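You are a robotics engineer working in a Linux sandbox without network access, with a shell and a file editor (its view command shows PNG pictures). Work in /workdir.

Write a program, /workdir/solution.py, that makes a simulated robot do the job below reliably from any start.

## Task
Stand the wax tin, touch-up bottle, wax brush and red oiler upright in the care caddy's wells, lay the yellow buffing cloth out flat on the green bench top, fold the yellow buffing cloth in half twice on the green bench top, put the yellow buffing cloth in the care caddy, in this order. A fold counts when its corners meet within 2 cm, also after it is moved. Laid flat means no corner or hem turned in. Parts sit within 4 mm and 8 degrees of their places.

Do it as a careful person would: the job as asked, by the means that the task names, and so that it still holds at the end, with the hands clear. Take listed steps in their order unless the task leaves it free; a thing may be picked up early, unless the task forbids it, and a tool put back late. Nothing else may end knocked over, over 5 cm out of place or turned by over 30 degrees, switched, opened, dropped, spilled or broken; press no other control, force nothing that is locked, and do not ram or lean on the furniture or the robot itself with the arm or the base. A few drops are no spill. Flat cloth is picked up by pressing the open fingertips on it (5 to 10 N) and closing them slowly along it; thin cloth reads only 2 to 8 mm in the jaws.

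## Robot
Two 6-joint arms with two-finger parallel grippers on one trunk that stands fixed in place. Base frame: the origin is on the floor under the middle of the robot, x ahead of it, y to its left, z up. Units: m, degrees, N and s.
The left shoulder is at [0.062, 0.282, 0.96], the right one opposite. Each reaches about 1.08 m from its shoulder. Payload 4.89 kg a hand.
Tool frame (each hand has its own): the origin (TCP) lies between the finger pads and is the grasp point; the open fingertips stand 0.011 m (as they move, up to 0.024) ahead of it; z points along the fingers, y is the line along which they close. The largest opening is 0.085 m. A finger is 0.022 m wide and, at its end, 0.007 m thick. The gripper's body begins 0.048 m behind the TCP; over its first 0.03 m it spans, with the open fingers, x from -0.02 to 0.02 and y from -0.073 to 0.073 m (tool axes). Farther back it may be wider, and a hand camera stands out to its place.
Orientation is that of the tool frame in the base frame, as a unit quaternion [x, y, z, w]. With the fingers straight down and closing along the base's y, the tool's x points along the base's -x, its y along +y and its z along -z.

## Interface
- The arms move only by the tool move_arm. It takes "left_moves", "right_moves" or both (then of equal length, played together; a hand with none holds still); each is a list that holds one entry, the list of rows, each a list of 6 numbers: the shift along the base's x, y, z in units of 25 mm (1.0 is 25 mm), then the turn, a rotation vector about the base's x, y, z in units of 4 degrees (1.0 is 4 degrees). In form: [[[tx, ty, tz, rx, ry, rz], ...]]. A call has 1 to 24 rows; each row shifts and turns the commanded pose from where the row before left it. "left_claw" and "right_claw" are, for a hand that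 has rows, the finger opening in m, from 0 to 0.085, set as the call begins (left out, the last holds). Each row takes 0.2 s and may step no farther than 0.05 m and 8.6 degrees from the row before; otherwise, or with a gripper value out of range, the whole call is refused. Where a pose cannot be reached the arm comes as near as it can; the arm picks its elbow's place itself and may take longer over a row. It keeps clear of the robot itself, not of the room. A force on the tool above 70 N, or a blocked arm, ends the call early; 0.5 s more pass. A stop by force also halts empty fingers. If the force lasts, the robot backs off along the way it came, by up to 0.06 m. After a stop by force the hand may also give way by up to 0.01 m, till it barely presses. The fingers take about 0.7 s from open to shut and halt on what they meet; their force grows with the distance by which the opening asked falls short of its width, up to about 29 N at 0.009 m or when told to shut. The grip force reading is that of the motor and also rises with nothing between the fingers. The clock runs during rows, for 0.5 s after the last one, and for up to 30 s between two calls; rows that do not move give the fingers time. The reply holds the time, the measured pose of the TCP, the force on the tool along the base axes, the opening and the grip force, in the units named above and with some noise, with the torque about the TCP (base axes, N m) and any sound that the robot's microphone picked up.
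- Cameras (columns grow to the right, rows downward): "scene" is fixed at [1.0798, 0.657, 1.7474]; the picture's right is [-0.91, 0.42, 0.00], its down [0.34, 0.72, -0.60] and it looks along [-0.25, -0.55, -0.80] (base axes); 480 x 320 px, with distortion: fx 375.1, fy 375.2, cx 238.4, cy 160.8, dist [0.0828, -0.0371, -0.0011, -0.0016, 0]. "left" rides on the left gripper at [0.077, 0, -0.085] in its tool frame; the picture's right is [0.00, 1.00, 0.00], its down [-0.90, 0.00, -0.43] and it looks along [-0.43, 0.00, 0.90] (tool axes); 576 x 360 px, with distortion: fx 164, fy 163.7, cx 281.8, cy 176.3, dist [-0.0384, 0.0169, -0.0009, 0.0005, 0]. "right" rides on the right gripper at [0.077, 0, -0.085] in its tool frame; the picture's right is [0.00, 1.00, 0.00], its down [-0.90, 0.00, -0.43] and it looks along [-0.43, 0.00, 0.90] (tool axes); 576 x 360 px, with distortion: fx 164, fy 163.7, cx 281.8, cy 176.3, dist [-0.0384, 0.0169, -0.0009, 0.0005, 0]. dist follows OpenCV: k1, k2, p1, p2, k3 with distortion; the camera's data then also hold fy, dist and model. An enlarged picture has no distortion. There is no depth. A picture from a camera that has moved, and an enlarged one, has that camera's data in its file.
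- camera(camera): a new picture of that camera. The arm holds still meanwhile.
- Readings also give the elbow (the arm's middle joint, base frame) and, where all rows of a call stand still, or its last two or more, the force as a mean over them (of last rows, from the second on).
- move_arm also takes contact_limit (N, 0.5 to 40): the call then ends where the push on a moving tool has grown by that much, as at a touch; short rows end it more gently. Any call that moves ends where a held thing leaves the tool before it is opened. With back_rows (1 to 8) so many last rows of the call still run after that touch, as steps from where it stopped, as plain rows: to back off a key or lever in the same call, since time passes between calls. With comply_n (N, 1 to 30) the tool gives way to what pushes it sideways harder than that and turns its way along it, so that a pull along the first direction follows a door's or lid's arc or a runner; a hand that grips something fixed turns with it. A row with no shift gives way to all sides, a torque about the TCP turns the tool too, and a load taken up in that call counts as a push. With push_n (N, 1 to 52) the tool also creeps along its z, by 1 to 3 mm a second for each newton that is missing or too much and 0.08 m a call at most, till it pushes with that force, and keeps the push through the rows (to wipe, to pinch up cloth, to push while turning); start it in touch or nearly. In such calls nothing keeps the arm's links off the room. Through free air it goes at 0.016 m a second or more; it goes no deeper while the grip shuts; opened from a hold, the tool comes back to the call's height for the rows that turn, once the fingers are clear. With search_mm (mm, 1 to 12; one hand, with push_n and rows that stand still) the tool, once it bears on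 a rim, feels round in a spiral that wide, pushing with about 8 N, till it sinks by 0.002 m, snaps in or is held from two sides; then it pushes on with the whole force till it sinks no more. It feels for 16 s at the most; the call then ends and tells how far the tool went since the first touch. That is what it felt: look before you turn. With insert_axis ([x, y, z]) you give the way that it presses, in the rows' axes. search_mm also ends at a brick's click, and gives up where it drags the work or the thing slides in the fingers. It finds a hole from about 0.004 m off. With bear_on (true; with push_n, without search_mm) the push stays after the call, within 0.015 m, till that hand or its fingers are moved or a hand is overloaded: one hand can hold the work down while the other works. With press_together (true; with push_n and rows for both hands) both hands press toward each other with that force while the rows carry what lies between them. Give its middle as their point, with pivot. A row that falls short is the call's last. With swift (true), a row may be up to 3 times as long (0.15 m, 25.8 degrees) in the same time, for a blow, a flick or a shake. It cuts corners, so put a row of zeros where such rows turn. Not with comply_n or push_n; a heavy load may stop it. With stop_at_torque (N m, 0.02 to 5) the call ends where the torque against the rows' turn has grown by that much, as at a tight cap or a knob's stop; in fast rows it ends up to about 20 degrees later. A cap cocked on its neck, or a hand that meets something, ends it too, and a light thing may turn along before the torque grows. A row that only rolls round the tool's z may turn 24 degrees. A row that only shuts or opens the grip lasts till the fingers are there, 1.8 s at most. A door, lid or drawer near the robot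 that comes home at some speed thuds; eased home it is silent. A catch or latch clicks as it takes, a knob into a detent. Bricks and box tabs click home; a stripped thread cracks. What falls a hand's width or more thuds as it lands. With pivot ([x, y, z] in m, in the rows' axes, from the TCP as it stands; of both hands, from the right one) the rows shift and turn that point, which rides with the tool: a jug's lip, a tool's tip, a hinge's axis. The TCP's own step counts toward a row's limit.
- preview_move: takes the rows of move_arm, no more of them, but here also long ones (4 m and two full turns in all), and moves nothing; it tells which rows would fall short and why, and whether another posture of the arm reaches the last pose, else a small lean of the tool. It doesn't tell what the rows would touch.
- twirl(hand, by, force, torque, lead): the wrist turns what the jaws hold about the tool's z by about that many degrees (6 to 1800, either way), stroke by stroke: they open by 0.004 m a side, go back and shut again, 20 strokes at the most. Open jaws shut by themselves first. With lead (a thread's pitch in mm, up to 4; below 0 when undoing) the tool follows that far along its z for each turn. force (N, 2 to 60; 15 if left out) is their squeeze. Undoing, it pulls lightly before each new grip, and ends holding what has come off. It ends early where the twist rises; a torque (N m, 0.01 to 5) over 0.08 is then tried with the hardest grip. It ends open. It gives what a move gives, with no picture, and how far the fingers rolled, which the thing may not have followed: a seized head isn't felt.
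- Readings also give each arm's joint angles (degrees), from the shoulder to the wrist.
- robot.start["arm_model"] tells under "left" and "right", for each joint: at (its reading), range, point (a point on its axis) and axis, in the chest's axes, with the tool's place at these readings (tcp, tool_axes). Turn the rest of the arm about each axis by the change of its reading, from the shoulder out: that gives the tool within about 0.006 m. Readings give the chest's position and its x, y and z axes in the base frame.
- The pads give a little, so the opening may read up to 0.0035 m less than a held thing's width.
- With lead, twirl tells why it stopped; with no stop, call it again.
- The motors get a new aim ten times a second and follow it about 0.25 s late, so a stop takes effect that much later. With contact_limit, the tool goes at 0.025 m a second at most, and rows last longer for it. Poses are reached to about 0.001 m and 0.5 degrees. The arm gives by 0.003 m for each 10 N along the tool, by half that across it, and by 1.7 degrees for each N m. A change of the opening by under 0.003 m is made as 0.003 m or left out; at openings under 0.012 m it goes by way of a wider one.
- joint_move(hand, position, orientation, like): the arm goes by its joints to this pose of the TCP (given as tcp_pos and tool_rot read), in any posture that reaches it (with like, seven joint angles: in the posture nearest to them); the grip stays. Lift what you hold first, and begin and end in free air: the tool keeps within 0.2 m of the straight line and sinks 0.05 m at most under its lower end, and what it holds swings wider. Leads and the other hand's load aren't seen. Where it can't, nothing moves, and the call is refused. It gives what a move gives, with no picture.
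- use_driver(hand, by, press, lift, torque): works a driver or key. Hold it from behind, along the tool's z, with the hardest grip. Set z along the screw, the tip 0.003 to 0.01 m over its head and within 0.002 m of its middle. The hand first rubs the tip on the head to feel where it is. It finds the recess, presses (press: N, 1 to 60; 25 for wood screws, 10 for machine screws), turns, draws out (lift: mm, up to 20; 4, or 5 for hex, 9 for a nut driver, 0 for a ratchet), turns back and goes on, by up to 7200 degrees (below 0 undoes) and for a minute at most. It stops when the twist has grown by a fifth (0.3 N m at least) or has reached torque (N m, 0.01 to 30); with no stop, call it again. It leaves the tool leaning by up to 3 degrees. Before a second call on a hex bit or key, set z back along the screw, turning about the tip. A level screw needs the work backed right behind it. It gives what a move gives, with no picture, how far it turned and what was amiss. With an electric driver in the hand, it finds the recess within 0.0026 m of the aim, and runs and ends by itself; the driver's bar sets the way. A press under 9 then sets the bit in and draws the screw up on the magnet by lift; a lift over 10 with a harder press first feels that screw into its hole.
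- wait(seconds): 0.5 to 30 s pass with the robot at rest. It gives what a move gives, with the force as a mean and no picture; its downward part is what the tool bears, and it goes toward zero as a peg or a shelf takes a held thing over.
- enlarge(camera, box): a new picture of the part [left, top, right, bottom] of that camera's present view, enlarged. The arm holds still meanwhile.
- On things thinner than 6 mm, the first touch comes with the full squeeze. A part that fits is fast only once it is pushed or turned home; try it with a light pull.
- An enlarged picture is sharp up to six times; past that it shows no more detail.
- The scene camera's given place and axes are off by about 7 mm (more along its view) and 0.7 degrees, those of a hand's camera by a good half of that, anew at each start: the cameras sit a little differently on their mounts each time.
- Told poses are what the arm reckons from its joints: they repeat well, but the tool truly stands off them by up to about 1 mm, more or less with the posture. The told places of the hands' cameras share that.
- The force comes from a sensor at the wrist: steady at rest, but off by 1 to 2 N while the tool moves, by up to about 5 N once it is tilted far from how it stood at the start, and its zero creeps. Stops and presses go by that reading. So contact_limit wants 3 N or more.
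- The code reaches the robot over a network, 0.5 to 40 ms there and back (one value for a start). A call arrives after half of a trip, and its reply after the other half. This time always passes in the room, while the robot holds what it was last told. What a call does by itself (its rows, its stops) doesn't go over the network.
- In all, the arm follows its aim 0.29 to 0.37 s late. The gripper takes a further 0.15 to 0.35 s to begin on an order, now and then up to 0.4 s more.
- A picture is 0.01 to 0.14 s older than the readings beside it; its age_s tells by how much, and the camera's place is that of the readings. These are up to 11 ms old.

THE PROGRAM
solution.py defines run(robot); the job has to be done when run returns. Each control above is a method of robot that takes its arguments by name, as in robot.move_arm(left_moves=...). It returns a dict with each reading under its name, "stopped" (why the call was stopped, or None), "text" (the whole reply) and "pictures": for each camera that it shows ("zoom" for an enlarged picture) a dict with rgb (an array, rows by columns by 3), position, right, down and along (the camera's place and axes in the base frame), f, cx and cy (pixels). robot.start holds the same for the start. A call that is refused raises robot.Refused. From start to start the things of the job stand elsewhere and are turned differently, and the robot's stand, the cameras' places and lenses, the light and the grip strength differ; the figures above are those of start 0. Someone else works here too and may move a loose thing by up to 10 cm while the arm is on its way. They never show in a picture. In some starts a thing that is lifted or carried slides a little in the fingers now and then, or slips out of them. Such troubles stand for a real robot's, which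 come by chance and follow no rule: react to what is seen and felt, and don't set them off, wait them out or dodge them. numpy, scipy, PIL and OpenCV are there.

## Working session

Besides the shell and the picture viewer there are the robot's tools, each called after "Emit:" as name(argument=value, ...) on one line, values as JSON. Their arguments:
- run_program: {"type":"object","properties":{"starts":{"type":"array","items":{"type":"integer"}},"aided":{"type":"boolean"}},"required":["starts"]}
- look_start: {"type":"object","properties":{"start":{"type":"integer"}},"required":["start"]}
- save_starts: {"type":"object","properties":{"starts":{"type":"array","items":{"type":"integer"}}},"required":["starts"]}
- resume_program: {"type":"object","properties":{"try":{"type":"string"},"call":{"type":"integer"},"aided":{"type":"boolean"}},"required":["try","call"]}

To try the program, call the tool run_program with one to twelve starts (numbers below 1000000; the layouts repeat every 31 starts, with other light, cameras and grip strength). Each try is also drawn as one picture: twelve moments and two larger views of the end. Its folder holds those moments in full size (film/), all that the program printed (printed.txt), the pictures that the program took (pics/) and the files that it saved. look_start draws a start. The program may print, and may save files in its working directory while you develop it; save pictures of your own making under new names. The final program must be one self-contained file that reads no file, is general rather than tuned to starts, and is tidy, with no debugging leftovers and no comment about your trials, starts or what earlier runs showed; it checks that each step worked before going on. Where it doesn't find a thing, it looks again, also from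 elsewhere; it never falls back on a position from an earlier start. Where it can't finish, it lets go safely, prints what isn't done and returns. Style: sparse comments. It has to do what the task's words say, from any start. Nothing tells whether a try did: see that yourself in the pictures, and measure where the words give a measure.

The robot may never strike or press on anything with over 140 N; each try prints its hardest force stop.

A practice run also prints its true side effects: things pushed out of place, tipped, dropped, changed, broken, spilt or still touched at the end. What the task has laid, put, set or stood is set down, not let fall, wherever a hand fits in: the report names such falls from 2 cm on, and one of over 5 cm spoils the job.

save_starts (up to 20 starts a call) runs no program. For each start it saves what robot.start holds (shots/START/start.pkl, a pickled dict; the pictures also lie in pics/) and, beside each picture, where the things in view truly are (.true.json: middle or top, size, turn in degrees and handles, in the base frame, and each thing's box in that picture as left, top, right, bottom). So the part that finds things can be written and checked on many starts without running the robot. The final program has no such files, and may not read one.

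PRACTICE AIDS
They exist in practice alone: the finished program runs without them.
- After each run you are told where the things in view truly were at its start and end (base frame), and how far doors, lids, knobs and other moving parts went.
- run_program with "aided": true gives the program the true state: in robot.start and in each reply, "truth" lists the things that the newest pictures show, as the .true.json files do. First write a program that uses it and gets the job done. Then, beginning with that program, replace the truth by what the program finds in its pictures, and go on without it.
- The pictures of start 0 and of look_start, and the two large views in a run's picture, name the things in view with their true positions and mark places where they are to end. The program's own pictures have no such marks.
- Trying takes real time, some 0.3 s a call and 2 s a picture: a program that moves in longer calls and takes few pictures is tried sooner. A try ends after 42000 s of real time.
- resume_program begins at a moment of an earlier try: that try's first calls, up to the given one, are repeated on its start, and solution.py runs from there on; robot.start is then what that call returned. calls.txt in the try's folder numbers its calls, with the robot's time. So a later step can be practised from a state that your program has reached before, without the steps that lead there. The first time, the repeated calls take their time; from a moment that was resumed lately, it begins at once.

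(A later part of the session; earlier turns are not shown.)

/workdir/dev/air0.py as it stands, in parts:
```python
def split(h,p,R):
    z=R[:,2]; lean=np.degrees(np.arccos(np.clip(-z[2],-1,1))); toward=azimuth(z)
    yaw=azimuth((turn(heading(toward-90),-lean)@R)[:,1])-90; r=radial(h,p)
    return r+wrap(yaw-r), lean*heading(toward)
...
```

```bash
cd /workdir; grep mount /tmp/mock/log.txt; grep -h '^mount' runs/03[02]_*/log.txt runs/016_*/log.txt | sed 's/  */ /g; s/mount //; s/ 0\. 0\. / /' | paste - - - - 
```

```text
mount left [ 4.   4.1 -9.1  0.   0.  -4.7] 0.21
mount right [-0.1 -0.2  0.6  0.   0.   1.5] 0.11
left [ 0.5 0.4 -6.1 0.1] 0.24	right [-2. -0.9 -2.8 4.7] 0.24	left [ 1.7 3.3 -1.5 -0.8] 0.24	right [ 6.7 -1.3 0. 3.9] 0.22
left [-1.3 -4.3 0.3 -5.8] 0.34	right [ 0.2 -1.4 0.5 -4.1] 0.25	left [ 5.7 3.1 -4.3 2.7] 0.19	right [ 4.1 -0.2 1.8 0.6] 0.27
left [-0.7 -0.8 0.1 3.8] 0.18	right [-0.6 -3.5 0.8 -2.1] 0.27	left [ 2.1 -0.8 8.3 7. ] 0.18	right [-3.6 2.8 -6.8 -0.5] 0.19
left [ 0.2 0.2 2. -2.6] 0.3	right [ 4.9 3.5 -1. 0.1] 0.27	left [-0.9 2.5 3.6 9.5] 0.21	right [ 2.9 3.6 3.8 -13.6] 0.27
left [-3.9 -3.7 -6.9 -3.9] 0.19	right [ 3.5 -0.1 0.8 2.4] 0.13	left [-0.4 -3.1 -3.3 -1.6] 0.31	right [ 1.3 -1.7 -5.1 -9.4] 0.15
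left [2.6 5.4 9.3 1.6] 0.29	right [0.9 1.8 1.3 1.8] 0.24	left [ 2.9 -0.1 4.5 3.7] 0.21	right [ 0.6 -4.7 -2.5 0.6] 0.14
left [-0.7 -0.8 0.1 3.8] 0.18	right [-0.6 -3.7 0.9 -1.9] 0.27	left [ 0. 0.8 -7. -0.8] 0.26	right [-0.5 -2.7 -2. 1.1] 0.13
left [-2.5 2. -0.7 -1.9] 0.21	right [ 2.4 -2.2 4. -3.3] 0.24	left [ 2. 1.7 0.7 -7.2] 0.42	right [-2.5 -1.7 3.7 4.5] 0.25
left [ 0.9 4.3 -0.8 -1.7] 0.19	right [ 1. 0.5 1. -1. ] 0.22	left [ 2.3 -1.1 3.7 1.8] 0.19	right [ 2.4 0.7 -0.8 4.4] 0.27
left [ -0.9 -1.1 -6.9 -10.8] 0.2	right [ 1.5 -2.6 6.8 2.6] 0.24	left [-1.2 -2.2 -2.1 -2. ] 0.3	right [ 0.9 1.2 -1.1 3.5] 0.18
left [ 0.2 1.2 -10. 3.6] 0.17	right [ 4.9 -0.6 -2. -2.9] 0.24	left [-0.1 6.3 8.8 1.9] 0.23	right [-0.6 1. -2.4 5.1] 0.17
left [ 1.8 -1.1 -1.6 6.8] 0.24	right [ 3. 3.6 -1.4 -8.3] 0.29	left [-1.8 0.3 5.5 0.2] 0.21	right [ 5.7 -2.1 0.6 -0.2] 0.23
left [ 1.4 -2. -2.9 0.2] 0.16	right [ 2. 0.7 -2.5 3.1] 0.18	left [ 1.9 1.6 -4.2 9.8] 0.21	right [ 0.9 -3.1 -2.1 0.9] 0.14
left [ 0.7 1.2 1.8 -0.6] 0.21	right [-3. -2.6 -9.2 4.6] 0.15		
```

Emit:
run_program(starts=[125,126,127,130,133,137,141,144,146,148,153,154], aided=true)

```text
start 125: the program ran to its end; ended at 1701 s after 1000 calls; force stops 0; side effects: ck cloth is still touched; picture: runs/033_start125/film.png
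truly, at the start (base frame, m): care caddy middle [0.899, -0.243, 0.753], turned -41.0 degrees; small wax tin middle [0.706, 0.372, 0.76], turned -111.0 degrees; touch-up bottle middle [0.931, 0.128, 0.783], turned -175.0 degrees; wax brush middle [0.674, 0.093, 0.782], turned -123.0 degrees; red oiler middle [0.726, 0.442, 0.782], turned -68.0 degrees; yellow buffing cloth middle [0.917, 0.307, 0.764], its own corners [[0.859, 0.296, 0.741], [0.928, 0.248, 0.741], [0.883, 0.258, 0.755], [0.86, 0.393, 0.741]], 16% lying open; green bench top top [0.92, -0.025, 0.74], turned -90.0 degrees; care caddy top [0.874, -0.271, 0.746], turned -41.0 degrees
truly, at the end (base frame, m): care caddy middle [0.899, -0.243, 0.753], turned -41.0 degrees; small wax tin middle [0.916, -0.111, 0.766], turned -148.0 degrees; touch-up bottle middle [0.964, -0.155, 0.789], turned 139.0 degrees; wax brush middle [1.006, -0.19, 0.788], turned -170.0 degrees; red oiler middle [1.041, -0.22, 0.788], turned -61.0 degrees; yellow buffing cloth middle [0.813, 0.229, 0.743], its own corners [[0.938, 0.059, 0.741], [0.962, 0.332, 0.749], [0.694, 0.41, 0.744], [0.647, 0.086, 0.748]], 86% lying open; green bench top top [0.92, -0.025, 0.74], turned -90.0 degrees; care caddy top [0.874, -0.272, 0.746], turned -41.0 degrees; model drawer middle [0.704, 0.645, 0.765], turned -93.0 degrees; bed slat middle [0.89, 0.588, 0.753], turned -90.0 degrees; bed slat middle [0.89, 0.629, 0.753], turned -90.0 degrees; bed slat middle [0.89, 0.67, 0.753], turned -90.0 degrees; slat rest middle [0.89, 0.69, 0.745], turned -90.0 degrees; bed slat middle [0.89, 0.711, 0.753], turned -90.0 degrees; bed slat middle [0.89, 0.752, 0.753], turned -90.0 degrees

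start 126: the program ran to its end; ended at 1701 s after 1015 calls; force stops 0; side effects: none; picture: runs/033_start126/film.png
truly, at the start (base frame, m): care caddy middle [0.898, -0.289, 0.753], turned -176.0 degrees; small wax tin middle [0.77, 0.172, 0.76], turned -16.0 degrees; touch-up bottle middle [0.805, 0.313, 0.783], turned 62.0 degrees; wax brush middle [0.696, 0.331, 0.782], turned 71.0 degrees; red oiler middle [0.745, 0.038, 0.782], turned -161.0 degrees; yellow buffing cloth middle [0.931, 0.253, 0.764], its own corners [[0.882, 0.244, 0.741], [0.97, 0.16, 0.741], [0.882, 0.232, 0.783], [0.891, 0.342, 0.741]], 15% lying open; green bench top top [0.97, -0.075, 0.74], turned -90.0 degrees; care caddy top [0.895, -0.251, 0.746], turned -176.0 degrees; model drawer middle [0.754, 0.595, 0.765], turned -93.0 degrees; bed slat middle [0.94, 0.538, 0.753], turned -90.0 degrees; bed slat middle [0.94, 0.579, 0.753], turned -90.0 degrees
truly, at the end (base frame, m): care caddy middle [0.897, -0.289, 0.753], turned -176.0 degrees; small wax tin middle [0.98, -0.393, 0.766], turned -35.0 degrees; touch-up bottle middle [0.913, -0.398, 0.789], turned 7.0 degrees; wax brush middle [0.86, -0.402, 0.788], turned 31.0 degrees; red oiler middle [0.814, -0.407, 0.788], turned -164.0 degrees; yellow buffing cloth middle [0.836, 0.137, 0.741], its own corners [[0.67, 0.306, 0.741], [0.668, -0.029, 0.746], [1.004, -0.033, 0.743], [1.004, 0.297, 0.747]], 100% lying open; green bench top top [0.97, -0.075, 0.74], turned -90.0 degrees; care caddy top [0.895, -0.251, 0.746], turned -176.0 degrees; bed slat middle [0.94, 0.538, 0.753], turned -90.0 degrees; bed slat middle [0.94, 0.579, 0.753], turned -90.0 degrees; model drawer middle [0.754, 0.595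, 0.765], turned -93.0 degrees; bed slat middle [0.94, 0.62, 0.753], turned -90.0 degrees; slat rest middle [0.94, 0.64, 0.745], turned -90.0 degrees; bed slat middle [0.94, 0.661, 0.753], turned -90.0 degrees; bed slat middle [0.94, 0.702, 0.753], turned -90.0 degrees

start 127: the program ran to its end; ended at 1703 s after 985 calls; force stops 0; side effects: ck cloth is still touched; picture: runs/033_start127/film.png
truly, at the start (base frame, m): care caddy middle [0.815, -0.25, 0.753], turned -145.0 degrees; small wax tin middle [0.67, 0.159, 0.76], turned -170.0 degrees; touch-up bottle middle [0.708, 0.278, 0.783], turned 1.0 degrees; wax brush middle [0.761, 0.132, 0.782], turned 140.0 degrees; red oiler middle [0.625, -0.032, 0.782], turned -84.0 degrees; yellow buffing cloth middle [0.904, 0.194, 0.765], its own corners [[0.852, 0.199, 0.741], [0.899, 0.082, 0.743], [0.844, 0.18, 0.766], [0.879, 0.253, 0.741]], 16% lying open; green bench top top [0.92, -0.125, 0.74], turned -90.0 degrees; care caddy top [0.793, -0.219, 0.746], turned -145.0 degrees; model drawer middle [0.704, 0.545, 0.765], turned -93.0 degrees
truly, at the end (base frame, m): care caddy middle [0.815, -0.251, 0.753], turned -145.0 degrees; small wax tin middle [0.939, -0.298, 0.766], turned -175.0 degrees; touch-up bottle middle [0.885, -0.336, 0.789], turned -97.0 degrees; wax brush middle [0.841, -0.366, 0.788], turned 134.0 degrees; red oiler middle [0.804, -0.393, 0.788], turned -79.0 degrees; yellow buffing cloth middle [0.789, 0.185, 0.763], its own corners [[0.886, 0.047, 0.762], [0.731, 0.068, 0.746], [0.615, 0.316, 0.741], [0.879, 0.357, 0.799]], 62% lying open; green bench top top [0.92, -0.125, 0.74], turned -90.0 degrees; care caddy top [0.793, -0.219, 0.746],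 turned -145.0 degrees; bed slat middle [0.89, 0.488, 0.753], turned -90.0 degrees; bed slat middle [0.89, 0.529, 0.753], turned -90.0 degrees; bed slat middle [0.89, 0.57, 0.753], turned -90.0 degrees; slat rest middle [0.89, 0.59, 0.745], turned -90.0 degrees; model drawer middle [0.704, 0.545, 0.765], turned -93.0 degrees; bed slat middle [0.89, 0.611, 0.753], turned -90.0 degrees; bed slat middle [0.89, 0.652, 0.753], turned -90.0 degrees; bed slat middle [0.89, 0.693, 0.753], turned -90.0 degrees

start 130: the program ran to its end; ended at 1458 s after 910 calls; force stops 0; side effects: ck cloth is still touched; picture: runs/033_start130/film.png
truly, at the start (base frame, m): care caddy middle [0.856, -0.239, 0.753], turned 152.0 degrees; small wax tin middle [0.75, 0.026, 0.76], turned -52.0 degrees; touch-up bottle middle [0.649, -0.04, 0.783], turned 78.0 degrees; wax brush middle [0.717, 0.256, 0.782], turned 127.0 degrees; red oiler middle [0.712, 0.107, 0.782], turned -29.0 degrees; yellow buffing cloth middle [0.917, 0.22, 0.761], its own corners [[0.855, 0.235, 0.741], [0.872, 0.13, 0.741], [0.864, 0.194, 0.782], [0.98, 0.362, 0.741]], 18% lying open; green bench top top [0.92, -0.125, 0.74], turned -90.0 degrees; care caddy top [0.873, -0.206, 0.746], turned 152.0 degrees; model drawer middle [0.704, 0.546, 0.765], turned -93.0 degrees; bed slat middle [0.89, 0.488, 0.753], turned -90.0 degrees; bed slat middle [0.89, 0.529, 0.753], turned -90.0 degrees; bed slat middle [0.89, 0.57, 0.753], turned -90.0 degrees; slat rest middle [0.89, 0.59, 0.745], turned -90.0 degrees
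truly, at the end (base frame, m): care caddy middle [0.856, -0.24, 0.753], turned 152.0 degrees; small wax tin middle [0.87, -0.372, 0.766], turned -56.0 degrees; touch-up bottle middle [0.811, -0.341, 0.789], turned 76.0 degrees; wax brush middle [0.764, -0.317, 0.788], turned 86.0 degrees; red oiler middle [0.723, -0.295, 0.788], turned -28.0 degrees; yellow buffing cloth middle [0.663, 0.192, 0.749], its own corners [[0.63, -0.036, 0.745], [0.72, 0.18, 0.753], [0.657, 0.416, 0.742], [0.702, 0.225, 0.748]], 28% lying open; green bench top top [0.92, -0.125, 0.74], turned -90.0 degrees; care caddy top [0.873, -0.206, 0.746], turned 152.0 degrees; bed slat middle [0.89, 0.488, 0.753], turned -90.0 degrees; model drawer middle [0.704, 0.546, 0.765], turned -93.0 degrees
Stopped because the arms would meet at [0.7  0.11 0.9 ]. Not done: folding the cloth and putting it in the caddy.

start 133: the program ran to its end; ended at 611 s after 389 calls; force stops 0; side effects: none; picture: runs/033_start133/film.png
truly, at the start (base frame, m): care caddy middle [0.933, -0.214, 0.753], turned 37.0 degrees; small wax tin middle [0.722, 0.098, 0.76], turned 61.0 degrees; touch-up bottle middle [0.762, 0.314, 0.783], turned 17.0 degrees; wax brush middle [0.701, -0.064, 0.782], turned 42.0 degrees; red oiler middle [0.691, 0.215, 0.782], turned 10.0 degrees; yellow buffing cloth middle [0.894, 0.184, 0.764], its own corners [[0.834, 0.174, 0.741], [0.879, 0.087, 0.741], [0.845, 0.163, 0.775], [0.899, 0.312, 0.741]], 18% lying open; green bench top top [0.92, -0.125, 0.74], turned -90.0 degrees; care caddy top [0.956, -0.244, 0.746], turned 37.0 degrees; model drawer middle [0.704, 0.545, 0.765], turned -93.0 degrees
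truly, at the end (base frame, m): care caddy middle [0.933, -0.214, 0.753], turned 37.0 degrees; small wax tin middle [0.807, -0.172, 0.766], turned 55.0 degrees; touch-up bottle middle [0.861, -0.131, 0.789], turned 8.0 degrees; wax brush middle [0.904, -0.1, 0.788], turned 47.0 degrees; red oiler middle [0.939, -0.072, 0.788], turned 7.0 degrees; yellow buffing cloth middle [0.945, -0.242, 0.754], its own corners [[0.834, -0.231, 0.751], [0.844, -0.228, 0.754], [0.84, -0.225, 0.752], [0.841, -0.228, 0.751]], 24% lying open; green bench top top [0.92, -0.125, 0.74], turned -90.0 degrees; care caddy top [0.956, -0.244, 0.746], turned 37.0 degrees; model drawer middle [0.704, 0.545, 0.765], turned -93.0 degrees; model drawer middle [0.704, 0.675, 0.765], turned -88.0 degrees

start 137: the program ran to its end; ended at 1700 s after 942 calls; force stops 0; side effects: none; picture: runs/033_start137/film.png
truly, at the start (base frame, m): care caddy middle [0.817, -0.195, 0.753], turned 131.0 degrees; small wax tin middle [0.734, 0.127, 0.76], turned -34.0 degrees; touch-up bottle middle [0.721, 0.038, 0.783], turned -175.0 degrees; wax brush middle [0.851, 0.054, 0.782], turned 114.0 degrees; red oiler middle [0.763, 0.254, 0.782], turned 47.0 degrees; yellow buffing cloth middle [0.91, 0.214, 0.763], its own corners [[0.853, 0.205, 0.741], [0.927, 0.114, 0.744], [0.871, 0.175, 0.781], [0.887, 0.33, 0.742]], 17% lying open; green bench top top [0.92, -0.125, 0.74], turned -90.0 degrees; care caddy top [0.846, -0.17, 0.746], turned 131.0 degrees; model drawer middle [0.704, 0.545, 0.765], turned -93.0 degrees; bed slat middle [0.89, 0.488, 0.753], turned -90.0 degrees; bed slat middle [0.89, 0.529, 0.753], turned -90.0 degrees; bed slat middle [0.89, 0.57,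 0.753], turned -90.0 degrees; model drawer middle [0.704, 0.675, 0.765], turned -88.0 degrees; slat rest middle [0.89, 0.59, 0.745], turned -90.0 degrees; bed slat middle [0.89, 0.611, 0.753], turned -90.0 degrees
truly, at the end (base frame, m): care caddy middle [0.817, -0.195, 0.753], turned 131.0 degrees; small wax tin middle [0.784, -0.323, 0.766], turned -67.0 degrees; touch-up bottle middle [0.739, -0.273, 0.789], turned 167.0 degrees; wax brush middle [0.704, -0.233, 0.787], turned 96.0 degrees; red oiler middle [0.673, -0.198, 0.788], turned -21.0 degrees; yellow buffing cloth middle [0.788, 0.181, 0.741], its own corners [[0.621, 0.35, 0.741], [0.621, 0.018, 0.752], [0.956, 0.013, 0.743], [0.959, 0.347, 0.745]], 100% lying open; green bench top top [0.92, -0.125, 0.74], turned -90.0 degrees; care caddy top [0.846, -0.17, 0.746], turned 131.0 degrees; bed slat middle [0.89, 0.488, 0.753], turned -90.0 degrees; bed slat middle [0.89, 0.529, 0.753], turned -90.0 degrees

start 141: the program ran to its end; ended at 1128 s after 658 calls; force stops 0; side effects: none; picture: runs/033_start141/film.png
truly, at the start (base frame, m): care caddy middle [0.89, -0.252, 0.753], turned -89.0 degrees; small wax tin middle [0.648, -0.071, 0.76], turned -40.0 degrees; touch-up bottle middle [0.825, -0.062, 0.783], turned -91.0 degrees; wax brush middle [0.746, -0.075, 0.782], turned -94.0 degrees; red oiler middle [0.685, 0.309, 0.782], turned -77.0 degrees; yellow buffing cloth middle [0.904, 0.138, 0.762], its own corners [[0.872, 0.146, 0.741], [0.926, 0.048, 0.741], [0.868, 0.121, 0.756], [0.864, 0.209, 0.746]], 17% lying open; green bench top top [0.92, -0.125, 0.74], turned -90.0 degrees; care caddy top [0.852, -0.253, 0.746], turned -89.0 degrees;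 model drawer middle [0.704, 0.545, 0.765], turned -93.0 degrees
truly, at the end (base frame, m): care caddy middle [0.89, -0.252, 0.753], turned -89.0 degrees; small wax tin middle [0.998, -0.174, 0.766], turned -43.0 degrees; touch-up bottle middle [0.999, -0.242, 0.789], turned -53.0 degrees; wax brush middle [1.0, -0.295, 0.788], turned -62.0 degrees; red oiler middle [1.001, -0.34, 0.788], turned -71.0 degrees; yellow buffing cloth middle [0.846, -0.256, 0.75], its own corners [[0.76, -0.33, 0.748], [0.77, -0.334, 0.752], [0.771, -0.334, 0.756], [0.762, -0.335, 0.747]], 26% lying open; green bench top top [0.92, -0.125, 0.74], turned -90.0 degrees; care caddy top [0.852, -0.253, 0.746], turned -89.0 degrees; model drawer middle [0.704, 0.545, 0.765], turned -93.0 degrees; model drawer middle [0.704, 0.675, 0.765], turned -88.0 degrees

start 144: the program ran to its end; ended at 692 s after 442 calls; force stops 0; side effects: none; picture: runs/033_start144/film.png
truly, at the start (base frame, m): care caddy middle [0.916, -0.217, 0.753], turned 143.0 degrees; small wax tin middle [0.741, 0.021, 0.76], turned 6.0 degrees; touch-up bottle middle [0.685, 0.181, 0.783], turned 95.0 degrees; wax brush middle [0.779, 0.101, 0.782], turned -126.0 degrees; red oiler middle [0.678, 0.296, 0.782], turned 26.0 degrees; yellow buffing cloth middle [0.826, 0.278, 0.764], its own corners [[0.756, 0.277, 0.741], [0.798, 0.184, 0.741], [0.761, 0.255, 0.766], [0.907, 0.399, 0.742]], 17% lying open; green bench top top [0.92, -0.075, 0.74], turned -90.0 degrees; care caddy top [0.939, -0.186, 0.746], turned 143.0 degrees; model drawer middle [0.704, 0.595, 0.765], turned -93.0 degrees
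truly, at the end (base frame, m): care caddy middle [0.916, -0.217, 0.753], turned 143.0 degrees; small wax tin middle [0.91, -0.35, 0.766], turned -13.0 degrees; touch-up bottle middle [0.857, -0.311, 0.789], turned 69.0 degrees; wax brush middle [0.815, -0.279, 0.788], turned -133.0 degrees; red oiler middle [0.777, -0.251, 0.788], turned -22.0 degrees; yellow buffing cloth middle [0.929, -0.19, 0.751], its own corners [[0.819, -0.194, 0.75], [0.818, -0.203, 0.749], [0.814, -0.203, 0.747], [0.826, -0.201, 0.754]], 25% lying open; green bench top top [0.92, -0.075, 0.74], turned -90.0 degrees; care caddy top [0.939, -0.186, 0.746], turned 143.0 degrees; model drawer middle [0.704, 0.595, 0.765], turned -93.0 degrees; model drawer middle [0.704, 0.725, 0.765], turned -88.0 degrees

start 146: the program ran to its end; ended at 1701 s after 952 calls; force stops 0; side effects: ck cloth is still touched; picture: runs/033_start146/film.png
truly, at the start (base frame, m): care caddy middle [0.93, -0.376, 0.753], turned 9.0 degrees; small wax tin middle [0.853, -0.122, 0.76], turned -27.0 degrees; touch-up bottle middle [0.657, -0.01, 0.783], turned -74.0 degrees; wax brush middle [0.786, -0.009, 0.782], turned -133.0 degrees; red oiler middle [0.798, 0.094, 0.782], turned 92.0 degrees; yellow buffing cloth middle [0.88, 0.166, 0.761], its own corners [[0.815, 0.142, 0.741], [0.896, 0.076, 0.741], [0.837, 0.112, 0.781], [0.907, 0.279, 0.741]], 19% lying open; green bench top top [0.92, -0.125, 0.74], turned -90.0 degrees; care caddy top [0.936, -0.413, 0.746], turned 9.0 degrees
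truly, at the end (base frame, m): care caddy middle [0.931, -0.376, 0.753], turned 9.0 degrees; small wax tin middle [0.84, -0.279, 0.766], turned -28.0 degrees; touch-up bottle middle [0.904, -0.268, 0.789], turned -77.0 degrees; wax brush middle [0.958, -0.26, 0.788], turned -131.0 degrees; red oiler middle [1.003, -0.252, 0.788], turned 88.0 degrees; yellow buffing cloth middle [0.675, 0.078, 0.75], its own corners [[0.629, -0.113, 0.804], [0.746, 0.074, 0.741], [0.626, 0.314, 0.744], [0.735, 0.078, 0.752]], 30% lying open; green bench top top [0.92, -0.125, 0.74], turned -90.0 degrees; care caddy top [0.937, -0.413, 0.746], turned 9.0 degrees

start 148: the program ran to its end; ended at 1543 s after 889 calls; force stops 0; side effects: none; picture: runs/033_start148/film.png
truly, at the start (base frame, m): care caddy middle [0.913, -0.2, 0.753], turned -165.0 degrees; small wax tin middle [0.665, 0.113, 0.76], turned 129.0 degrees; touch-up bottle middle [0.67, 0.25, 0.783], turned 52.0 degrees; wax brush middle [0.766, 0.138, 0.782], turned 97.0 degrees; red oiler middle [0.797, 0.246, 0.782], turned -83.0 degrees; yellow buffing cloth middle [0.939, 0.159, 0.767], its own corners [[0.893, 0.172, 0.741], [0.944, 0.061, 0.745], [0.885, 0.148, 0.765], [0.928, 0.244, 0.741]], 15% lying open; green bench top top [0.92, -0.125, 0.74], turned -90.0 degrees; care caddy top [0.904, -0.163, 0.746], turned -165.0 degrees; model drawer middle [0.704, 0.545, 0.765], turned -93.0 degrees; bed slat middle [0.89, 0.488, 0.753], turned -90.0 degrees; bed slat middle [0.89, 0.529, 0.753], turned -90.0 degrees; bed slat middle [0.89, 0.57, 0.753], turned -90.0 degrees; model drawer middle [0.704, 0.675, 0.765], turned -88.0 degrees; slat rest middle [0.89, 0.59, 0.745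], turned -90.0 degrees; bed slat middle [0.89, 0.611, 0.753], turned -90.0 degrees
truly, at the end (base frame, m): care caddy middle [0.913, -0.2, 0.753], turned -165.0 degrees; small wax tin middle [1.013, -0.288, 0.766], turned 127.0 degrees; touch-up bottle middle [0.948, -0.304, 0.789], turned 51.0 degrees; wax brush middle [0.897, -0.318, 0.788], turned 85.0 degrees; red oiler middle [0.853, -0.329, 0.788], turned -120.0 degrees; yellow buffing cloth middle [0.897, -0.156, 0.754], its own corners [[0.802, -0.097, 0.75], [0.804, -0.105, 0.754], [0.803, -0.1, 0.753], [0.807, -0.099, 0.752]], 24% lying open; green bench top top [0.92, -0.125, 0.74], turned -90.0 degrees; care caddy top [0.904, -0.163, 0.746], turned -165.0 degrees; model drawer middle [0.704, 0.545, 0.765], turned -93.0 degrees; model drawer middle [0.704, 0.675, 0.765], turned -88.0 degrees

start 153: the program ran to its end; ended at 737 s after 461 calls; force stops 0; side effects: none; picture: runs/033_start153/film.png
truly, at the start (base frame, m): care caddy middle [0.904, -0.241, 0.753], turned -97.0 degrees; small wax tin middle [0.812, -0.055, 0.76], turned -9.0 degrees; touch-up bottle middle [0.754, 0.194, 0.783], turned 133.0 degrees; wax brush middle [0.834, 0.261, 0.782], turned 75.0 degrees; red oiler middle [0.736, 0.06, 0.782], turned -143.0 degrees; yellow buffing cloth middle [0.961, 0.194, 0.763], its own corners [[0.91, 0.169, 0.741], [1.007, 0.081, 0.744], [0.921, 0.134, 0.773], [0.95, 0.25, 0.741]], 18% lying open; green bench top top [0.97, -0.125, 0.74], turned -90.0 degrees; care caddy top [0.866, -0.237, 0.746], turned -97.0 degrees; model drawer middle [0.754, 0.545, 0.765], turned -93.0 degrees
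truly, at the end (base frame, m): care caddy middle [0.904, -0.241, 0.753], turned -97.0 degrees; small wax tin middle [1.023, -0.179, 0.766], turned -8.0 degrees; touch-up bottle middle [1.014, -0.247, 0.789], turned 152.0 degrees; wax brush middle [1.008, -0.298, 0.788], turned 90.0 degrees; red oiler middle [1.002, -0.344, 0.788], turned -83.0 degrees; yellow buffing cloth middle [0.855, -0.241, 0.754], its own corners [[0.767, -0.305, 0.752], [0.774, -0.305, 0.757], [0.763, -0.303, 0.747], [0.766, -0.297, 0.751]], 24% lying open; green bench top top [0.97, -0.125, 0.74], turned -90.0 degrees; care caddy top [0.866, -0.237, 0.746], turned -97.0 degrees; model drawer middle [0.754, 0.545, 0.765], turned -93.0 degrees; model drawer middle [0.754, 0.675, 0.765], turned -88.0 degrees

start 154: the program ran to its end; ended at 1065 s after 617 calls; force stops 0; side effects: none; picture: runs/033_start154/film.png
truly, at the start (base frame, m): care caddy middle [0.829, -0.332, 0.753], turned -29.0 degrees; small wax tin middle [0.846, -0.087, 0.76], turned 117.0 degrees; touch-up bottle middle [0.795, 0.013, 0.783], turned 115.0 degrees; wax brush middle [0.709, 0.055, 0.782], turned 119.0 degrees; red oiler middle [0.771, 0.176, 0.782], turned 118.0 degrees; yellow buffing cloth middle [0.887, 0.212, 0.758], its own corners [[0.822, 0.218, 0.741], [0.869, 0.118, 0.741], [0.891, 0.209, 0.777], [0.896, 0.335, 0.76]], 22% lying open; green bench top top [0.92, -0.125, 0.74], turned -90.0 degrees; care caddy top [0.81, -0.365, 0.746], turned -29.0 degrees; model drawer middle [0.704, 0.545, 0.765], turned -93.0 degrees; bed slat middle [0.89, 0.488, 0.753], turned -90.0 degrees
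truly, at the end (base frame, m): care caddy middle [0.829, -0.332, 0.753], turned -29.0 degrees; small wax tin middle [0.817, -0.2, 0.766], turned 119.0 degrees; touch-up bottle middle [0.876, -0.232, 0.789], turned 108.0 degrees; wax brush middle [0.921, -0.258, 0.788], turned 114.0 degrees; red oiler middle [0.962, -0.28, 0.788], turned 87.0 degrees; yellow buffing cloth middle [0.802, -0.365, 0.751], its own corners [[0.693, -0.393, 0.748], [0.694, -0.398, 0.747], [0.698, -0.399, 0.753], [0.696, -0.395, 0.749]], 26% lying open; green bench top top [0.92, -0.125, 0.74], turned -90.0 degrees; care caddy top [0.81, -0.365, 0.746], turned -29.0 degrees; model drawer middle [0.704, 0.545, 0.765], turned -93.0 degrees; model drawer middle [0.704, 0.675, 0.765], turned -88.0 degrees
```

```bash
cd /workdir; bash dev/cl.sh 033 | sed -E 's/\[([0-9 ]+)\] /[\1]/g; s/ +/ /g; s/(B )+/B /g' | cut -c1-260
```

```text
== 125
 R0@201 o0.16 l12 H290 r4 H328 l3 H338 r4 H404 l3 T371 l2 T221 away 
 R1@310 o0.63 (4.9,276,0.71) l5 r2 T219 toward ob.68 
 R2@350 o0.92 [335 277 339 327]b11 s29 a.900 (13.6,334,0.94) l8 r3 T270 away [332 321 324 342]b14 s7 a.956 B 
 R3@383 o0.97 [338 337 330 322]b7 s7 a.970 (1.2,338,0.63) l3 r2 T276 toward ob.74 [335 337 338 337]b4 s1 a1.002 B 
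 R4@445 o1.0 [335 337 337 336]b3 s1 a1.000 
 FLAT o1.0 >first_f@447 [335 337 337 336]b3 s1 a1.002 l3/r3 >turn_st@464 5,6 gap7 >second_@478 6,6 g2.9 g13.3 >turn_st@516 14 gap18 >stow@524 14 g4.3 in tray -15 misfit 3.1 !cloth does not lie folded in tray >stow@554 16 !cloth does not lie as it should r8 
 R0@579 o0.19 l7 H195 r6 H303 l4 H331 r7 H427 l4 T422 l2 T258 away 
 R1@688 o0.93 [339 333 318 303]b13 s30 a.919 (2.1,327,0.64) l4 r2 T267 toward ob.76 [339 338 333 336]b6 s0 a1.000 B 
 R2@747 o1.0 [339 336 333 336]b5 s0 a.998 
 FLAT o1.0 >first_f@749 [339 337 333 335]b6 s1 a1.000 l3/r4 >turn_st@766 5,12 !cloth does not lie as it should 
 R0@773 o0.51 (2.7,337,0.64) l3 r7 T278 toward !arms would meet at [0.59 0.1 1.05] 
 R1@810 o0.17 l8 H212 r6 H219 l7 H275 r4 H274 l12 T266 away 
 R2@902 o0.35 l4 H283 r3 H340 l1 H425 r2 T422 l3 T246 away 
 R3@994 o0.89 [341 335 325 278]b22 s48 a.886 (3.2,331,0.66) !ow['time_s']>CAP: raise RuntimeError('cap') !rror: cap real 4022 
== 126
 R0@149 o0.15 l8 H277 r3 H358 l5 H419 r4 T386 !corner is not where it was 
 R1@233 o0.51 (16.9,234,0.75) !corner is not where it was 
 R2@244 o0.51 (18.5,259,0.74) l3 !corner is not where it was 
 R3@264 o0.52 l2 H341 r12 H366 l4 T326 !cloth is not in view 
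 R4@327 o0.25 l7 H218 r2 H391 l2 T421 l5 T243 away 
 R5@399 o0.36 l2 H391 r6 T384 l0 l4 T221 away 
 R6@460 o0.51 (12.3,298,0.82) l11 r6 T230 toward ob.50 !too much of cloth hangs over edge 
 R7@499 o0.27 l6 H238 r2 H384 l2 T400 l2 T278 away 
 R8@570 o0.74 (8.7,320,0.8) l5 r2 T262 toward ob.73 [338 334 330 335]b12 s5 a.990 B 
 R9@633 o1.0 [338 334 331 335]b17 s4 a.990 (0.8,327,0.67) l6 r6 !row 2 (right hand): held thing left tool; commanded 
 R10@659 o0.2 l6 H204 r5 H228 l4 H270 r11 H327 l2 T311 away 
 R11@751 o0.35 !left hand cannot get at corner at [ 1.02 -0.05 0.74 
 R12@756 o0.35 l4 H313 r5 H354 l3 H324 r6 H350 l3 T360 l6 T242 away 
 R13@865 o0.66 (6.2,302,0.77) l6 r3 T234 toward ob.65 RD 
 R14@924 o0.85 [319 309 289 324]b11 s5 a.855 (4.5,326,0.7) l2 r2 T266 away 
 R15@950 o0.85 (3.4,322,0.69) l3 r5 T257 toward ob.77 [337 335 335 339]b5 s2 a1.003 B 
 R16@1012 o1.0 [338 336 336 339]b5 s2 a1.006 
 FLAT o1.0 >first_f@1014 [339 336 335 339]b5 s2 a1.008 !ow['time_s']>CAP: raise RuntimeError('cap') !rror: cap real 4337 
== 127
 R0@172 o0.16 l6 H249 r2 H343 l2 H365 r2 T258 away 
 R1@245 o0.65 (14.5,212,0.67) l2 r2 !hands hold cloth too close together 
 R2@272 o0.21 l2 H330 r2 H404 l8 T400 l6 T213 away 
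 R3@345 o0.68 (6.4,247,0.67) l8 r4 !hands hold cloth too close together 
 R4@372 o0.15 l8 H236 r4 H330 l4 H385 r3 T417 l2 T202 away 
 R5@464 o0.78 (3.3,267,0.64) l3 r4 T233 toward ob.69 [331 340 330 334]b23 s0 a.973 B 
 R6@527 o0.97 [331 339 331 334]b23 s2 a.974 (2.0,324,0.63) l5 r2 T268 away 
 R7@553 o0.87 [304 330 294 328]b40 s18 a.861 (7.7,341,0.68) l3 r4 T288 toward ob.67 [333 337 339 335]b3 s9 a1.000 B 
 R8@615 o1.0 [334 332 340 340]b6 s2 a1.005 
 FLAT o1.0 >first_f@617 [334 334 339 339]b5 s5 a1.005 l3/r3 >turn_st@634 5,24 gap2 >second_@648 4,24 g2.3 g0.0 !cloth is not in left hand >second_@674 9,24 !cloth does not lie as it should 
 R0@681 o0.48 (4.9,166,0.59) l2 r2 !hands hold cloth too close together 
 R1@708 o0.15 l6 H300 r2 H407 l2 T423 l3 T272 away 
 R2@780 o0.9 [305 300 343 326]b14 s30 a.892 (3.0,331,0.65) l3 r2 T263 toward ob.69 [333 333 335 337]b21 s5 a.987 B 
 R3@842 o1.0 [334 333 335 338]b22 s5 a.988 (1.2,330,0.63) l2 r7 !row 2 (right hand): held thing left tool; commanded 
 R4@868 o0.2 l3 H289 r12 H420 l3 T418 l6 T251 away 
 R5@939 o0.39 l2 H389 r2 T362 l2 T274 away !ow['time_s']>CAP: raise RuntimeError('cap') !rror: cap real 4379 
== 130
 R0@258 o0.18 l6 H295 r3 H346 l4 H302 r8 H206 l4 T251 away 
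 R1@350 o0.28 l4 H329 r2 H304 l5 H322 r4 H282 l3 T295 away 
 R2@441 o0.43 l8 H359 r2 H381 l9 T381 l2 T212 away 
 R3@513 o0.8 (8.4,295,0.65) l3 r2 T240 toward ob.71 [333 336 336 336]b26 s4 a.989 B 
 R4@575 o0.99 [333 336 337 337]b26 s3 a.991 (0.9,329,0.61) l3 r2 T276 away 
 R5@601 o0.88 [314 338 286 331]b19 s30 a.880 (5.2,328,0.65) l2 r2 T266 toward ob.74 [337 333 334 338]b5 s8 a.998 B 
 R6@663 o1.0 [337 335 333 337]b4 s6 a.999 
 FLAT o1.0 >first_f@665 [338 335 333 337]b4 s6 a1.000 l3/r3 >turn_st@682 4,18 gap5 >second_@696 5,21 g2.5 g0.0 !cloth is not in left hand >second_@725 5,59 !cloth does not lie as it should 
 R0@738 o0.49 (12.8,162,0.9) l5 r2 !hands hold cloth too close together 
 R1@765 o0.16 l4 H166 r2 H362 l4 H400 r3 T398 l4 T240 away 
 R2@855 o0.34 l7 H385 r2 T398 !arms would meet at [0.7 0.11 0.79] !arms would meet at [ 0.65 -0. 0.82] !arms would meet at [ 0.65 -0. 0.82] !arms would meet at [ 0.65 -0. 0.82] !arms would meet at [ 0.65 -0. 0.82] !arms would meet at [ 0.65 -0. 0.82] !arms wou
== 133
 R0@115 o0.18 l4 H252 r2 H350 l3 H356 r2 H389 l2 T411 l2 T272 away 
 R1@225 o0.93 [323 336 312 329]b17 s6 a.928 (0.7,332,0.63) l2 r6 T278 toward ob.77 [336 334 338 338]b3 s1 a1.003 B 
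 R2@287 o1.0 [338 338 336 334]b3 s1 a1.002 
 FLAT o1.0 >first_f@289 [338 338 336 335]b3 s1 a1.004 l4/r2 >turn_st@306 2,2 gap4 >second_@320 2,2 g2.7 g5.7 >turn_st@358 5 gap8 >stow@366 6 g4.5 in tray -16 misfit 1.7 STOWED 10 real 1380 
== 137
 R0@121 o0.17 l6 H276 r3 H382 l5 T365 l3 T267 away 
 R1@193 o0.74 (9.0,336,0.74) l2 r2 T277 toward ob.69 !right arm would touch something at [0.84 0.01 0.76] 
 R2@239 o0.73 (1.0,330,0.59) l2 r3 T284 away 
 R3@265 o0.59 (9.7,335,0.77) l7 r2 T261 toward ob.74 [337 336 337 335]b17 s7 a.998 B 
 R4@327 o1.0 [337 336 336 334]b16 s8 a.995 (1.9,328,0.63) l2 r7 !row 2 (right hand): held thing left tool; commanded 
 R5@353 o0.19 l6 H277 r7 H387 l4 T382 l4 T238 away 
 R6@424 o0.4 l3 H374 r6 T373 l2 T245 away 
 R7@477 o0.78 (3.4,335,0.68) l2 r5 T279 toward ob.76 [336 336 332 336]b4 s10 a.994 B 
 R8@539 o0.99 [332 337 336 334]b5 s9 a.993 
 FLAT o0.99 >first_f@541 [332 336 336 335]b5 s10 a.994 l4/r3 >turn_st@558 4,5 gap5 >second_@572 4,4 !cloth does not lie as it should 
 R0@579 o0.51 (3.2,166,0.6) l4 r4 !hands hold cloth too close together 
 R1@606 o0.15 l7 H150 r6 H240 l4 H272 r6 H266 l6 T284 away 
 R2@697 o0.31 l5 H280 r8 H266 l6 H426 r2 T411 l2 T219 away 
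 R3@789 o0.93 [348 338 292 318]b18 s35 a.913 (1.3,330,0.64) l3 r3 T278 toward ob.75 [335 333 335 339]b16 s1 a.996 B 
 R4@851 o1.0 [335 337 334 338]b16 s4 a.998 (1.0,333,0.64) l2 r3 T279 away [336 315 335 319]b13 s1 a.940 B 
 R5@884 o0.97 [320 336 314 335]b5 s2 a.940 (1.8,333,0.63) l3 r2 T271 toward ob.74 [337 337 337 337]b3 s3 a1.007 B !ow['time_s']>CAP: raise RuntimeError('cap') !rror: cap real 4381 
== 141
 R0@123 o0.17 l8 H235 r3 H373 l3 T370 l5 !hands hold cloth too close together 
 R1@195 o0.16 l4 H368 r2 T373 l4 T238 away 
 R2@247 o0.8 (4.4,293,0.66) l2 r3 T236 toward ob.73 [334 333 338 340]b4 s5 a1.004 B 
 R3@309 o1.0 [334 333 338 340]b4 s6 a1.002 
 FLAT o1.0 >first_f@311 [334 333 339 340]b4 s6 a1.002 l5/r4 >turn_st@328 2,4 gap5 >second_@342 2,4 g2.3 g0.0 !cloth is not in left hand >second_@368 5,6 !cloth does not lie as it should 
 R0@375 o0.47 (12.0,166,0.9) l5 r5 !hands hold cloth too close together 
 R1@402 o0.14 l6 H251 r8 H321 l4 H395 r10 T385 l3 T212 away 
 R2@494 o0.75 (5.2,316,0.66) l2 r2 T263 toward ob.73 [337 335 333 336]b4 s10 a.997 B 
 R3@556 o0.99 [336 334 333 336]b4 s11 a.993 
 FLAT o0.99 >first_f@558 [336 335 333 336]b4 s12 a.995 l3/r2 >turn_st@575 3,10 gap4 >second_@589 3,7 g2.7 g2.3 >turn_st@627 13 gap17 >stow@635 12 g4.4 in tray -13 misfit 0.5 STOWED 14 real 2791 
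== 144
 R0@127 o0.17 l3 H308 r2 H354 l0 l4 H280 r4 H281 l8 T237 away 
 R1@226 o0.43 l2 H407 r3 T380 l3 T248 away 
 R2@278 o0.76 (9.2,320,0.72) l2 r6 T293 toward ob.61 [331 333 337 339]b4 s7 a.992 B 
 R3@340 o1.0 [331 333 336 339]b4 s7 a.990 
 FLAT o1.0 >first_f@342 [331 333 336 339]b4 s7 a.990 l3/r3 >turn_st@359 7,9 gap8 >second_@373 8,9 g2.7 g3.6 >turn_st@411 12 gap9 >stow@419 11 g4.4 in tray -13 misfit 2.4 STOWED 14 real 1595 
== 146
 R0@119 o0.19 l6 H217 r2 H378 l11 T420 l3 !hands hold cloth too close together 
 R1@193 o0.15 l3 H423 r3 T391 l3 T208 away 
 R2@247 o0.54 (6.6,180,0.67) l9 r6 !hands hold cloth too close together 
 R3@274 o0.2 l4 H285 r4 H279 l6 H279 r3 H350 l4 T362 l8 T241 away 
 R4@384 o0.36 l3 H381 r2 T397 l3 T214 away 
 R5@438 o0.65 (7.9,296,0.7) l2 r6 T243 toward ob.69 [327 335 338 335]b35 s3 a.975 B 
 R6@503 o0.99 [330 334 338 335]b36 s4 a.978 (0.9,332,0.63) l3 r7 !row 2 (right hand): held thing left tool; commanded 
 R7@529 o0.17 l4 H233 r3 H393 l2 T405 l6 T242 away 
 R8@601 o0.45 l2 H384 r4 T409 l7 T255 away 
 R9@653 o0.43 l3 H388 r3 T409 l4 T242 away 
 R10@705 o0.39 l4 H245 r3 H410 l4 T413 l3 !hands hold cloth too close together 
 R11@780 o0.18 l8 H216 r4 H332 l4 H355 r5 H365 l2 T417 l4 T212 away 
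 R12@891 o0.41 l4 H239 r8 H425 l7 T419 l7 !row 2 (left hand): held thing left tool; commanded p !h>.Trouble: row 2 (left hand): held thing left tool; !ow['time_s']>CAP: raise RuntimeError('cap') !rror: cap real 5221 
== 148
 R0@147 o0.15 l5 H246 r4 H323 l4 H293 r3 H394 l7 T387 l4 T250 away 
 R1@256 o0.83 (3.1,298,0.64) l5 r7 T231 toward ob.77 [337 334 338 338]b5 s2 a1.002 B 
 R2@315 o1.0 [336 334 338 337]b4 s3 a.999 
 FLAT o1.0 >first_f@317 [335 334 338 337]b4 s3 a1.000 l4/r3 >turn_st@334 7,9 gap2 >second_@348 6,9 g2.9 g0.0 !cloth is not in left hand >second_@374 6,7 !cloth does not lie as it should 
 R0@381 o0.48 (4.5,163,0.59) l2 r2 !hands hold cloth too close together 
 R1@408 o0.14 l3 H240 r4 H267 l3 H303 r10 H293 l6 T307 away 
 R2@500 o0.41 l7 H313 r3 H372 l2 T405 l1 l2 !hands hold cloth too close together 
 R3@581 o0.15 l4 H365 r2 T397 l3 T209 away 
 R4@636 o0.34 l8 H334 r3 H355 l6 H405 r3 T387 l3 T221 away 
 R5@727 o0.63 (6.2,215,0.67) l7 r2 T260 toward ob.76 [340 334 336 337]b4 s3 a1.004 B 
 R6@787 o1.0 [334 335 337 340]b3 s2 a1.001 
 FLAT o1.0 >first_f@789 [337 340 334 336]b3 s3 a1.003 l3/r4 >turn_st@806 2,3 gap3 >second_@820 2,2 g2.9 g1.9 >turn_st@858 8 gap12 >stow@866 7 g4.3 in tray -16 misfit 1.7 STOWED 9 real 4022 
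== 153
 R0@182 o0.18 l3 H324 r2 H352 l3 H320 r2 H411 l3 T395 l12 T206 away 
 R1@292 o0.65 (4.1,249,0.72) l2 r3 T275 toward ob.73 [333 333 337 334]b3 s3 a.991 B 
 R2@359 o0.98 [332 333 337 334]b3 s2 a.991 
 FLAT o0.98 >first_f@361 [332 333 337 333]b3 s3 a.990 l4/r5 >turn_st@378 6,22 gap3 >second_@392 7,23 g2.3 g2.3 >turn_st@430 13 gap11 >stow@438 13 g4.3 in tray -12 misfit 1.4 STOWED 15 real 1492 
== 154
 R0@113 o0.22 l6 H312 r3 H373 l2 T402 l3 T217 away 
 R1@185 o0.84 (1.9,333,0.66) l2 r2 T277 toward ob.77 [335 336 332 337]b5 s9 a.993 B 
 R2@247 o0.99 [335 336 332 337]b5 s9 a.993 
 FLAT o0.99 >first_f@249 [335 336 332 337]b4 s9 a.993 l2/r3 >turn_st@266 7,8 !cloth does not lie as it should 
 R0@273 o0.48 (3.1,333,0.66) l3 r6 T266 toward ob.23 !too much of cloth hangs over edge 
 R1@309 o0.19 l4 H321 r2 H362 l6 H411 r2 T415 l5 T214 away 
 R2@400 o0.39 l6 H369 r3 T386 l3 T292 away 
 R3@453 o0.71 (4.4,326,0.74) l5 r2 T274 toward ob.77 [337 341 330 336]b5 s14 a.998 B 
 R4@515 o1.0 [336 341 331 335]b6 s15 a.997 
 FLAT o1.0 >first_f@517 [336 340 331 335]b5 s15 a.997 l3/r3 >turn_st@534 6,6 gap7 >second_@548 6,7 g2.4 g2.9 >turn_st@586 8 gap8 >stow@594 8 g4.0 in tray -17 misfit 0.8 STOWED 9 real 2566 
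```

```bash
cd /workdir; f(){ sed 's/  */ /g; s/t=.*//; s/, /,/g' ; }; for s in 141 148 133; do echo == $s; sed -n '/^STEP turn_strip/,/^TROUBLE\|^STEP turn_stack/p' runs/033_start$s/log.txt | f | head -16 | grep -v shape | cut -c1-150; done; echo; for s in 125 154 137; do echo == $s; grep -B4 'does not lie as it should' runs/033_start$s/log.txt | grep -E 'cloth \[|shape' | f | tail -2; done; for s in 127 130 153; do echo == $s; grep -B1 -m2 -E '^STEP (first_fold|turn_strip)' runs/033_start$s/log.txt | grep 'cloth' | f; done
```

```text
== 141
STEP turn_strip 328
 gap 5 [170. 339. 170. 338.]
 slide {'left': (np.float64(2.3),0.8,20),'right': (np.float64(-0.1),2.2,12)}
 slid {'left': [-0.1,-0.1,3.0],'right': [0.0,-1.6,7.9]}
 cloth [[599,-21,3],[932,-25,3],[935,-22,1],[600,-20,1]] 0.51 top 7 
STEP second_fold 342
 slide {'left': (np.float64(1.5),0.0,0)}
 slid {'left': [1.8,-1.2,4.1]}
 cloth [[562,-19,2],[897,-22,4],[901,-19,1],[565,-18,0]] 0.48 top 7 
 level grip 0.0023
 level grip 0.0
 cloth [[565,-19,18],[897,-22,4],[901,-19,1],[568,-18,17]] 0.48 top 21 
TROUBLE the cloth is not in the left hand
STEP turn_strip 575
== 148
STEP turn_strip 334
 gap 2 [168. 340. 169. 336.]
 slide {'left': (np.float64(1.4),0.1,20),'right': (np.float64(-0.3),1.5,20)}
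 slid {'left': [0.0,1.6,3.1],'right': [-0.6,-0.2,2.3]}
 cloth [[603,35,2],[936,38,1],[935,39,7],[608,35,10]] 0.5 top 10 
STEP second_fold 348
 slide {'left': (np.float64(1.2),1.6,0)}
 slid {'left': [1.1,0.8,4.5]}
 cloth [[568,38,4],[900,41,1],[899,42,7],[573,39,13]] 0.49 top 14 
 level grip 0.0029
 level grip 0.0
 cloth [[572,37,17],[900,41,1],[899,42,8],[574,37,18]] 0.49 top 20 
TROUBLE the cloth is not in the left hand
STEP turn_strip 806
== 133
STEP turn_strip 306
 gap 4 [169. 340. 170. 335.]
 slide {'left': (np.float64(1.8),0.3,20),'right': (np.float64(0.3),1.3,20)}
 slid {'left': [0.4,1.7,3.7],'right': [-0.8,-3.1,5.9]}
 cloth [[940,36,3],[610,34,2],[608,35,1],[939,37,1]] 0.52 top 7 
STEP second_fold 320
 slide {'left': (np.float64(1.7),1.9,0)}
 slid {'left': [1.0,0.8,4.4]}
 cloth [[902,39,3],[567,38,3],[566,40,2],[901,41,1]] 0.51 top 10 
 level grip 0.0027
 level grip 0.0057
 cloth [[902,39,3],[571,37,18],[570,39,17],[901,41,1]] 0.5 top 31 
 cloth [[574,57,26],[547,37,360],[545,39,363],[572,56,28]] 0.06 top 363 
 cloth [[626,43,1],[774,37,144],[772,39,147],[625,45,3]] 0.29 top 147 

== 125
 cloth [[642,335,1],[640,327,11],[641,-4,3],[642,1,1]] 0.51 top 17 
 shape [341. 170. 338. 169.] blunt 14 skew 3 area 0.505
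== 154
 cloth [[648,-75,1],[643,-70,1],[667,264,1],[675,260,1]] 0.48 top 23 
 shape [343. 170. 335. 145.] blunt 9 skew 20 area 0.469
== 137
 cloth [[940,59,4],[936,59,5],[604,50,5],[607,52,3]] 0.51 top 16 
 shape [166. 340. 169. 339.] blunt 16 skew 7 area 0.501
== 127
 cloth [[609,79,1],[945,89,10],[939,422,3],[604,415,1]] 1.0 top 10 
 cloth [[635,-12,1],[652,6,1],[640,325,1],[638,320,2]] 0.5 top 10 
== 130
 cloth [[953,392,4],[622,377,16],[622,49,1],[958,58,1]] 1.0 top 16 
 cloth [[637,334,1],[640,325,17],[633,0,3],[635,3,1]] 0.52 top 17 
== 153
 cloth [[1007,332,1],[670,330,4],[672,-5,1],[1010,1,3]] 0.98 top 7 
 cloth [[685,268,1],[684,263,5],[701,-69,1],[710,-48,1]] 0.52 top 11 
```

```bash
cd /workdir; cat > dev/pick.py <<'E'
"""pick.py RUN START PATTERN [nth] [offset]: name of the v-picture that was kept last before the nth log line matching PATTERN"""
import sys,re,glob
def pick(run,s,pat,n=0,off=0):
    d=f'/workdir/runs/{run}_start{s}'; L=open(d+'/log.txt').read().split('\n'); V=sorted(glob.glob(d+'/v*.jpg'),key=lambda f:int(re.search(r'/v(\d+)_',f).group(1)))
    return V,L
E
for s in 141 148 125 154 137 127 153; do echo -n "$s: "; ls runs/033_start$s | grep '^v' | sort -V | sed 's/.jpg//; s/^v//; s/_survey/S/; s/_left/l/; s/_right/r/; s/_tip/t/; s/_level/V/' | tr '\n' ' ' | cut -c1-260; echo; done
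```

```text
141: 01S 02l 03t 04r 05t 06l 07t 08l 09S 10l 11t 12r 13t 14l 15S 16l 17r 18S 19S 20S 21S 22S 23S 24V 25V 26S 27S 28S 29l 30r 31S 32l 33t 34r 35t 36l 37t 38r 39t 40l 41S 42l 43r 44S 45S 46S 47S 48S 49S 50V 51V 52l 53r 54S 55S 56V 57S 

148: 01S 02l 03t 04r 05t 06l 07t 08r 09t 10l 11t 12l 13S 14l 15r 16S 17S 18S 19S 20S 21S 22V 23V 24S 25S 26S 27l 28r 29S 30l 31t 32r 33t 34l 35t 36r 37t 38l 39S 40l 41t 42r 43t 44l 45t 46l 47l 48S 49l 50t 51r 52t 53l 54S 55l 56t 57r 58t 59l 60t 61r 62t 63l 64S 65l 

125: 01S 02l 03t 04r 05t 06l 07t 08r 09t 10l 11t 12l 13S 14l 15r 16S 17S 18l 19r 20S 21S 22l 23r 24S 25S 26S 27S 28S 29S 30V 31V 32l 33r 34S 35S 36V 37S 38S 39S 40S 41S 42l 43t 44r 45t 46l 47t 48r 49t 50l 51t 52l 53S 54l 55r 56S 57S 58S 59S 60S 61S 62S 63l 64r 65S 

154: 01S 02l 03t 04r 05t 06l 07t 08l 09S 10l 11r 12S 13S 14S 15S 16S 17S 18S 19l 20r 21S 22S 23l 24t 25r 26t 27l 28t 29r 30t 31l 32S 33l 34t 35r 36t 37l 38S 39l 40r 41S 42S 43S 44S 45S 46S 47V 48V 49l 50r 51S 52S 53V 54S 

137: 01S 02l 03t 04r 05t 06l 07t 08l 09S 10l 11r 12S 13S 14l 15r 16S 17l 18r 19S 20S 21S 22l 23r 24S 25l 26t 27r 28t 29l 30t 31l 32S 33l 34t 35r 36t 37l 38S 39l 40r 41S 42S 43S 44S 45S 46S 47S 48S 49l 50r 51S 52l 53t 54r 55t 56l 57t 58r 59t 60l 61S 62l 63t 64r 65t 

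127: 01S 02l 03t 04r 05t 06l 07t 08r 09S 10l 11r 12S 13l 14t 15r 16t 17l 18t 19l 20S 21l 22r 23S 24l 25t 26r 27t 28l 29t 30r 31t 32l 33S 34l 35r 36S 37S 38S 39l 40r 41S 42l 43r 44S 45S 46S 47S 48S 49S 50V 51V 52S 53S 54S 55l 56r 57S 58l 59t 60r 61t 62l 63t 64l 65S 

153: 01S 02l 03t 04r 05t 06l 07t 08r 09t 10l 11t 12l 13S 14l 15r 16S 17S 18S 19S 20S 21S 22V 23V 24l 25r 26S 27S 28V 29S 
```

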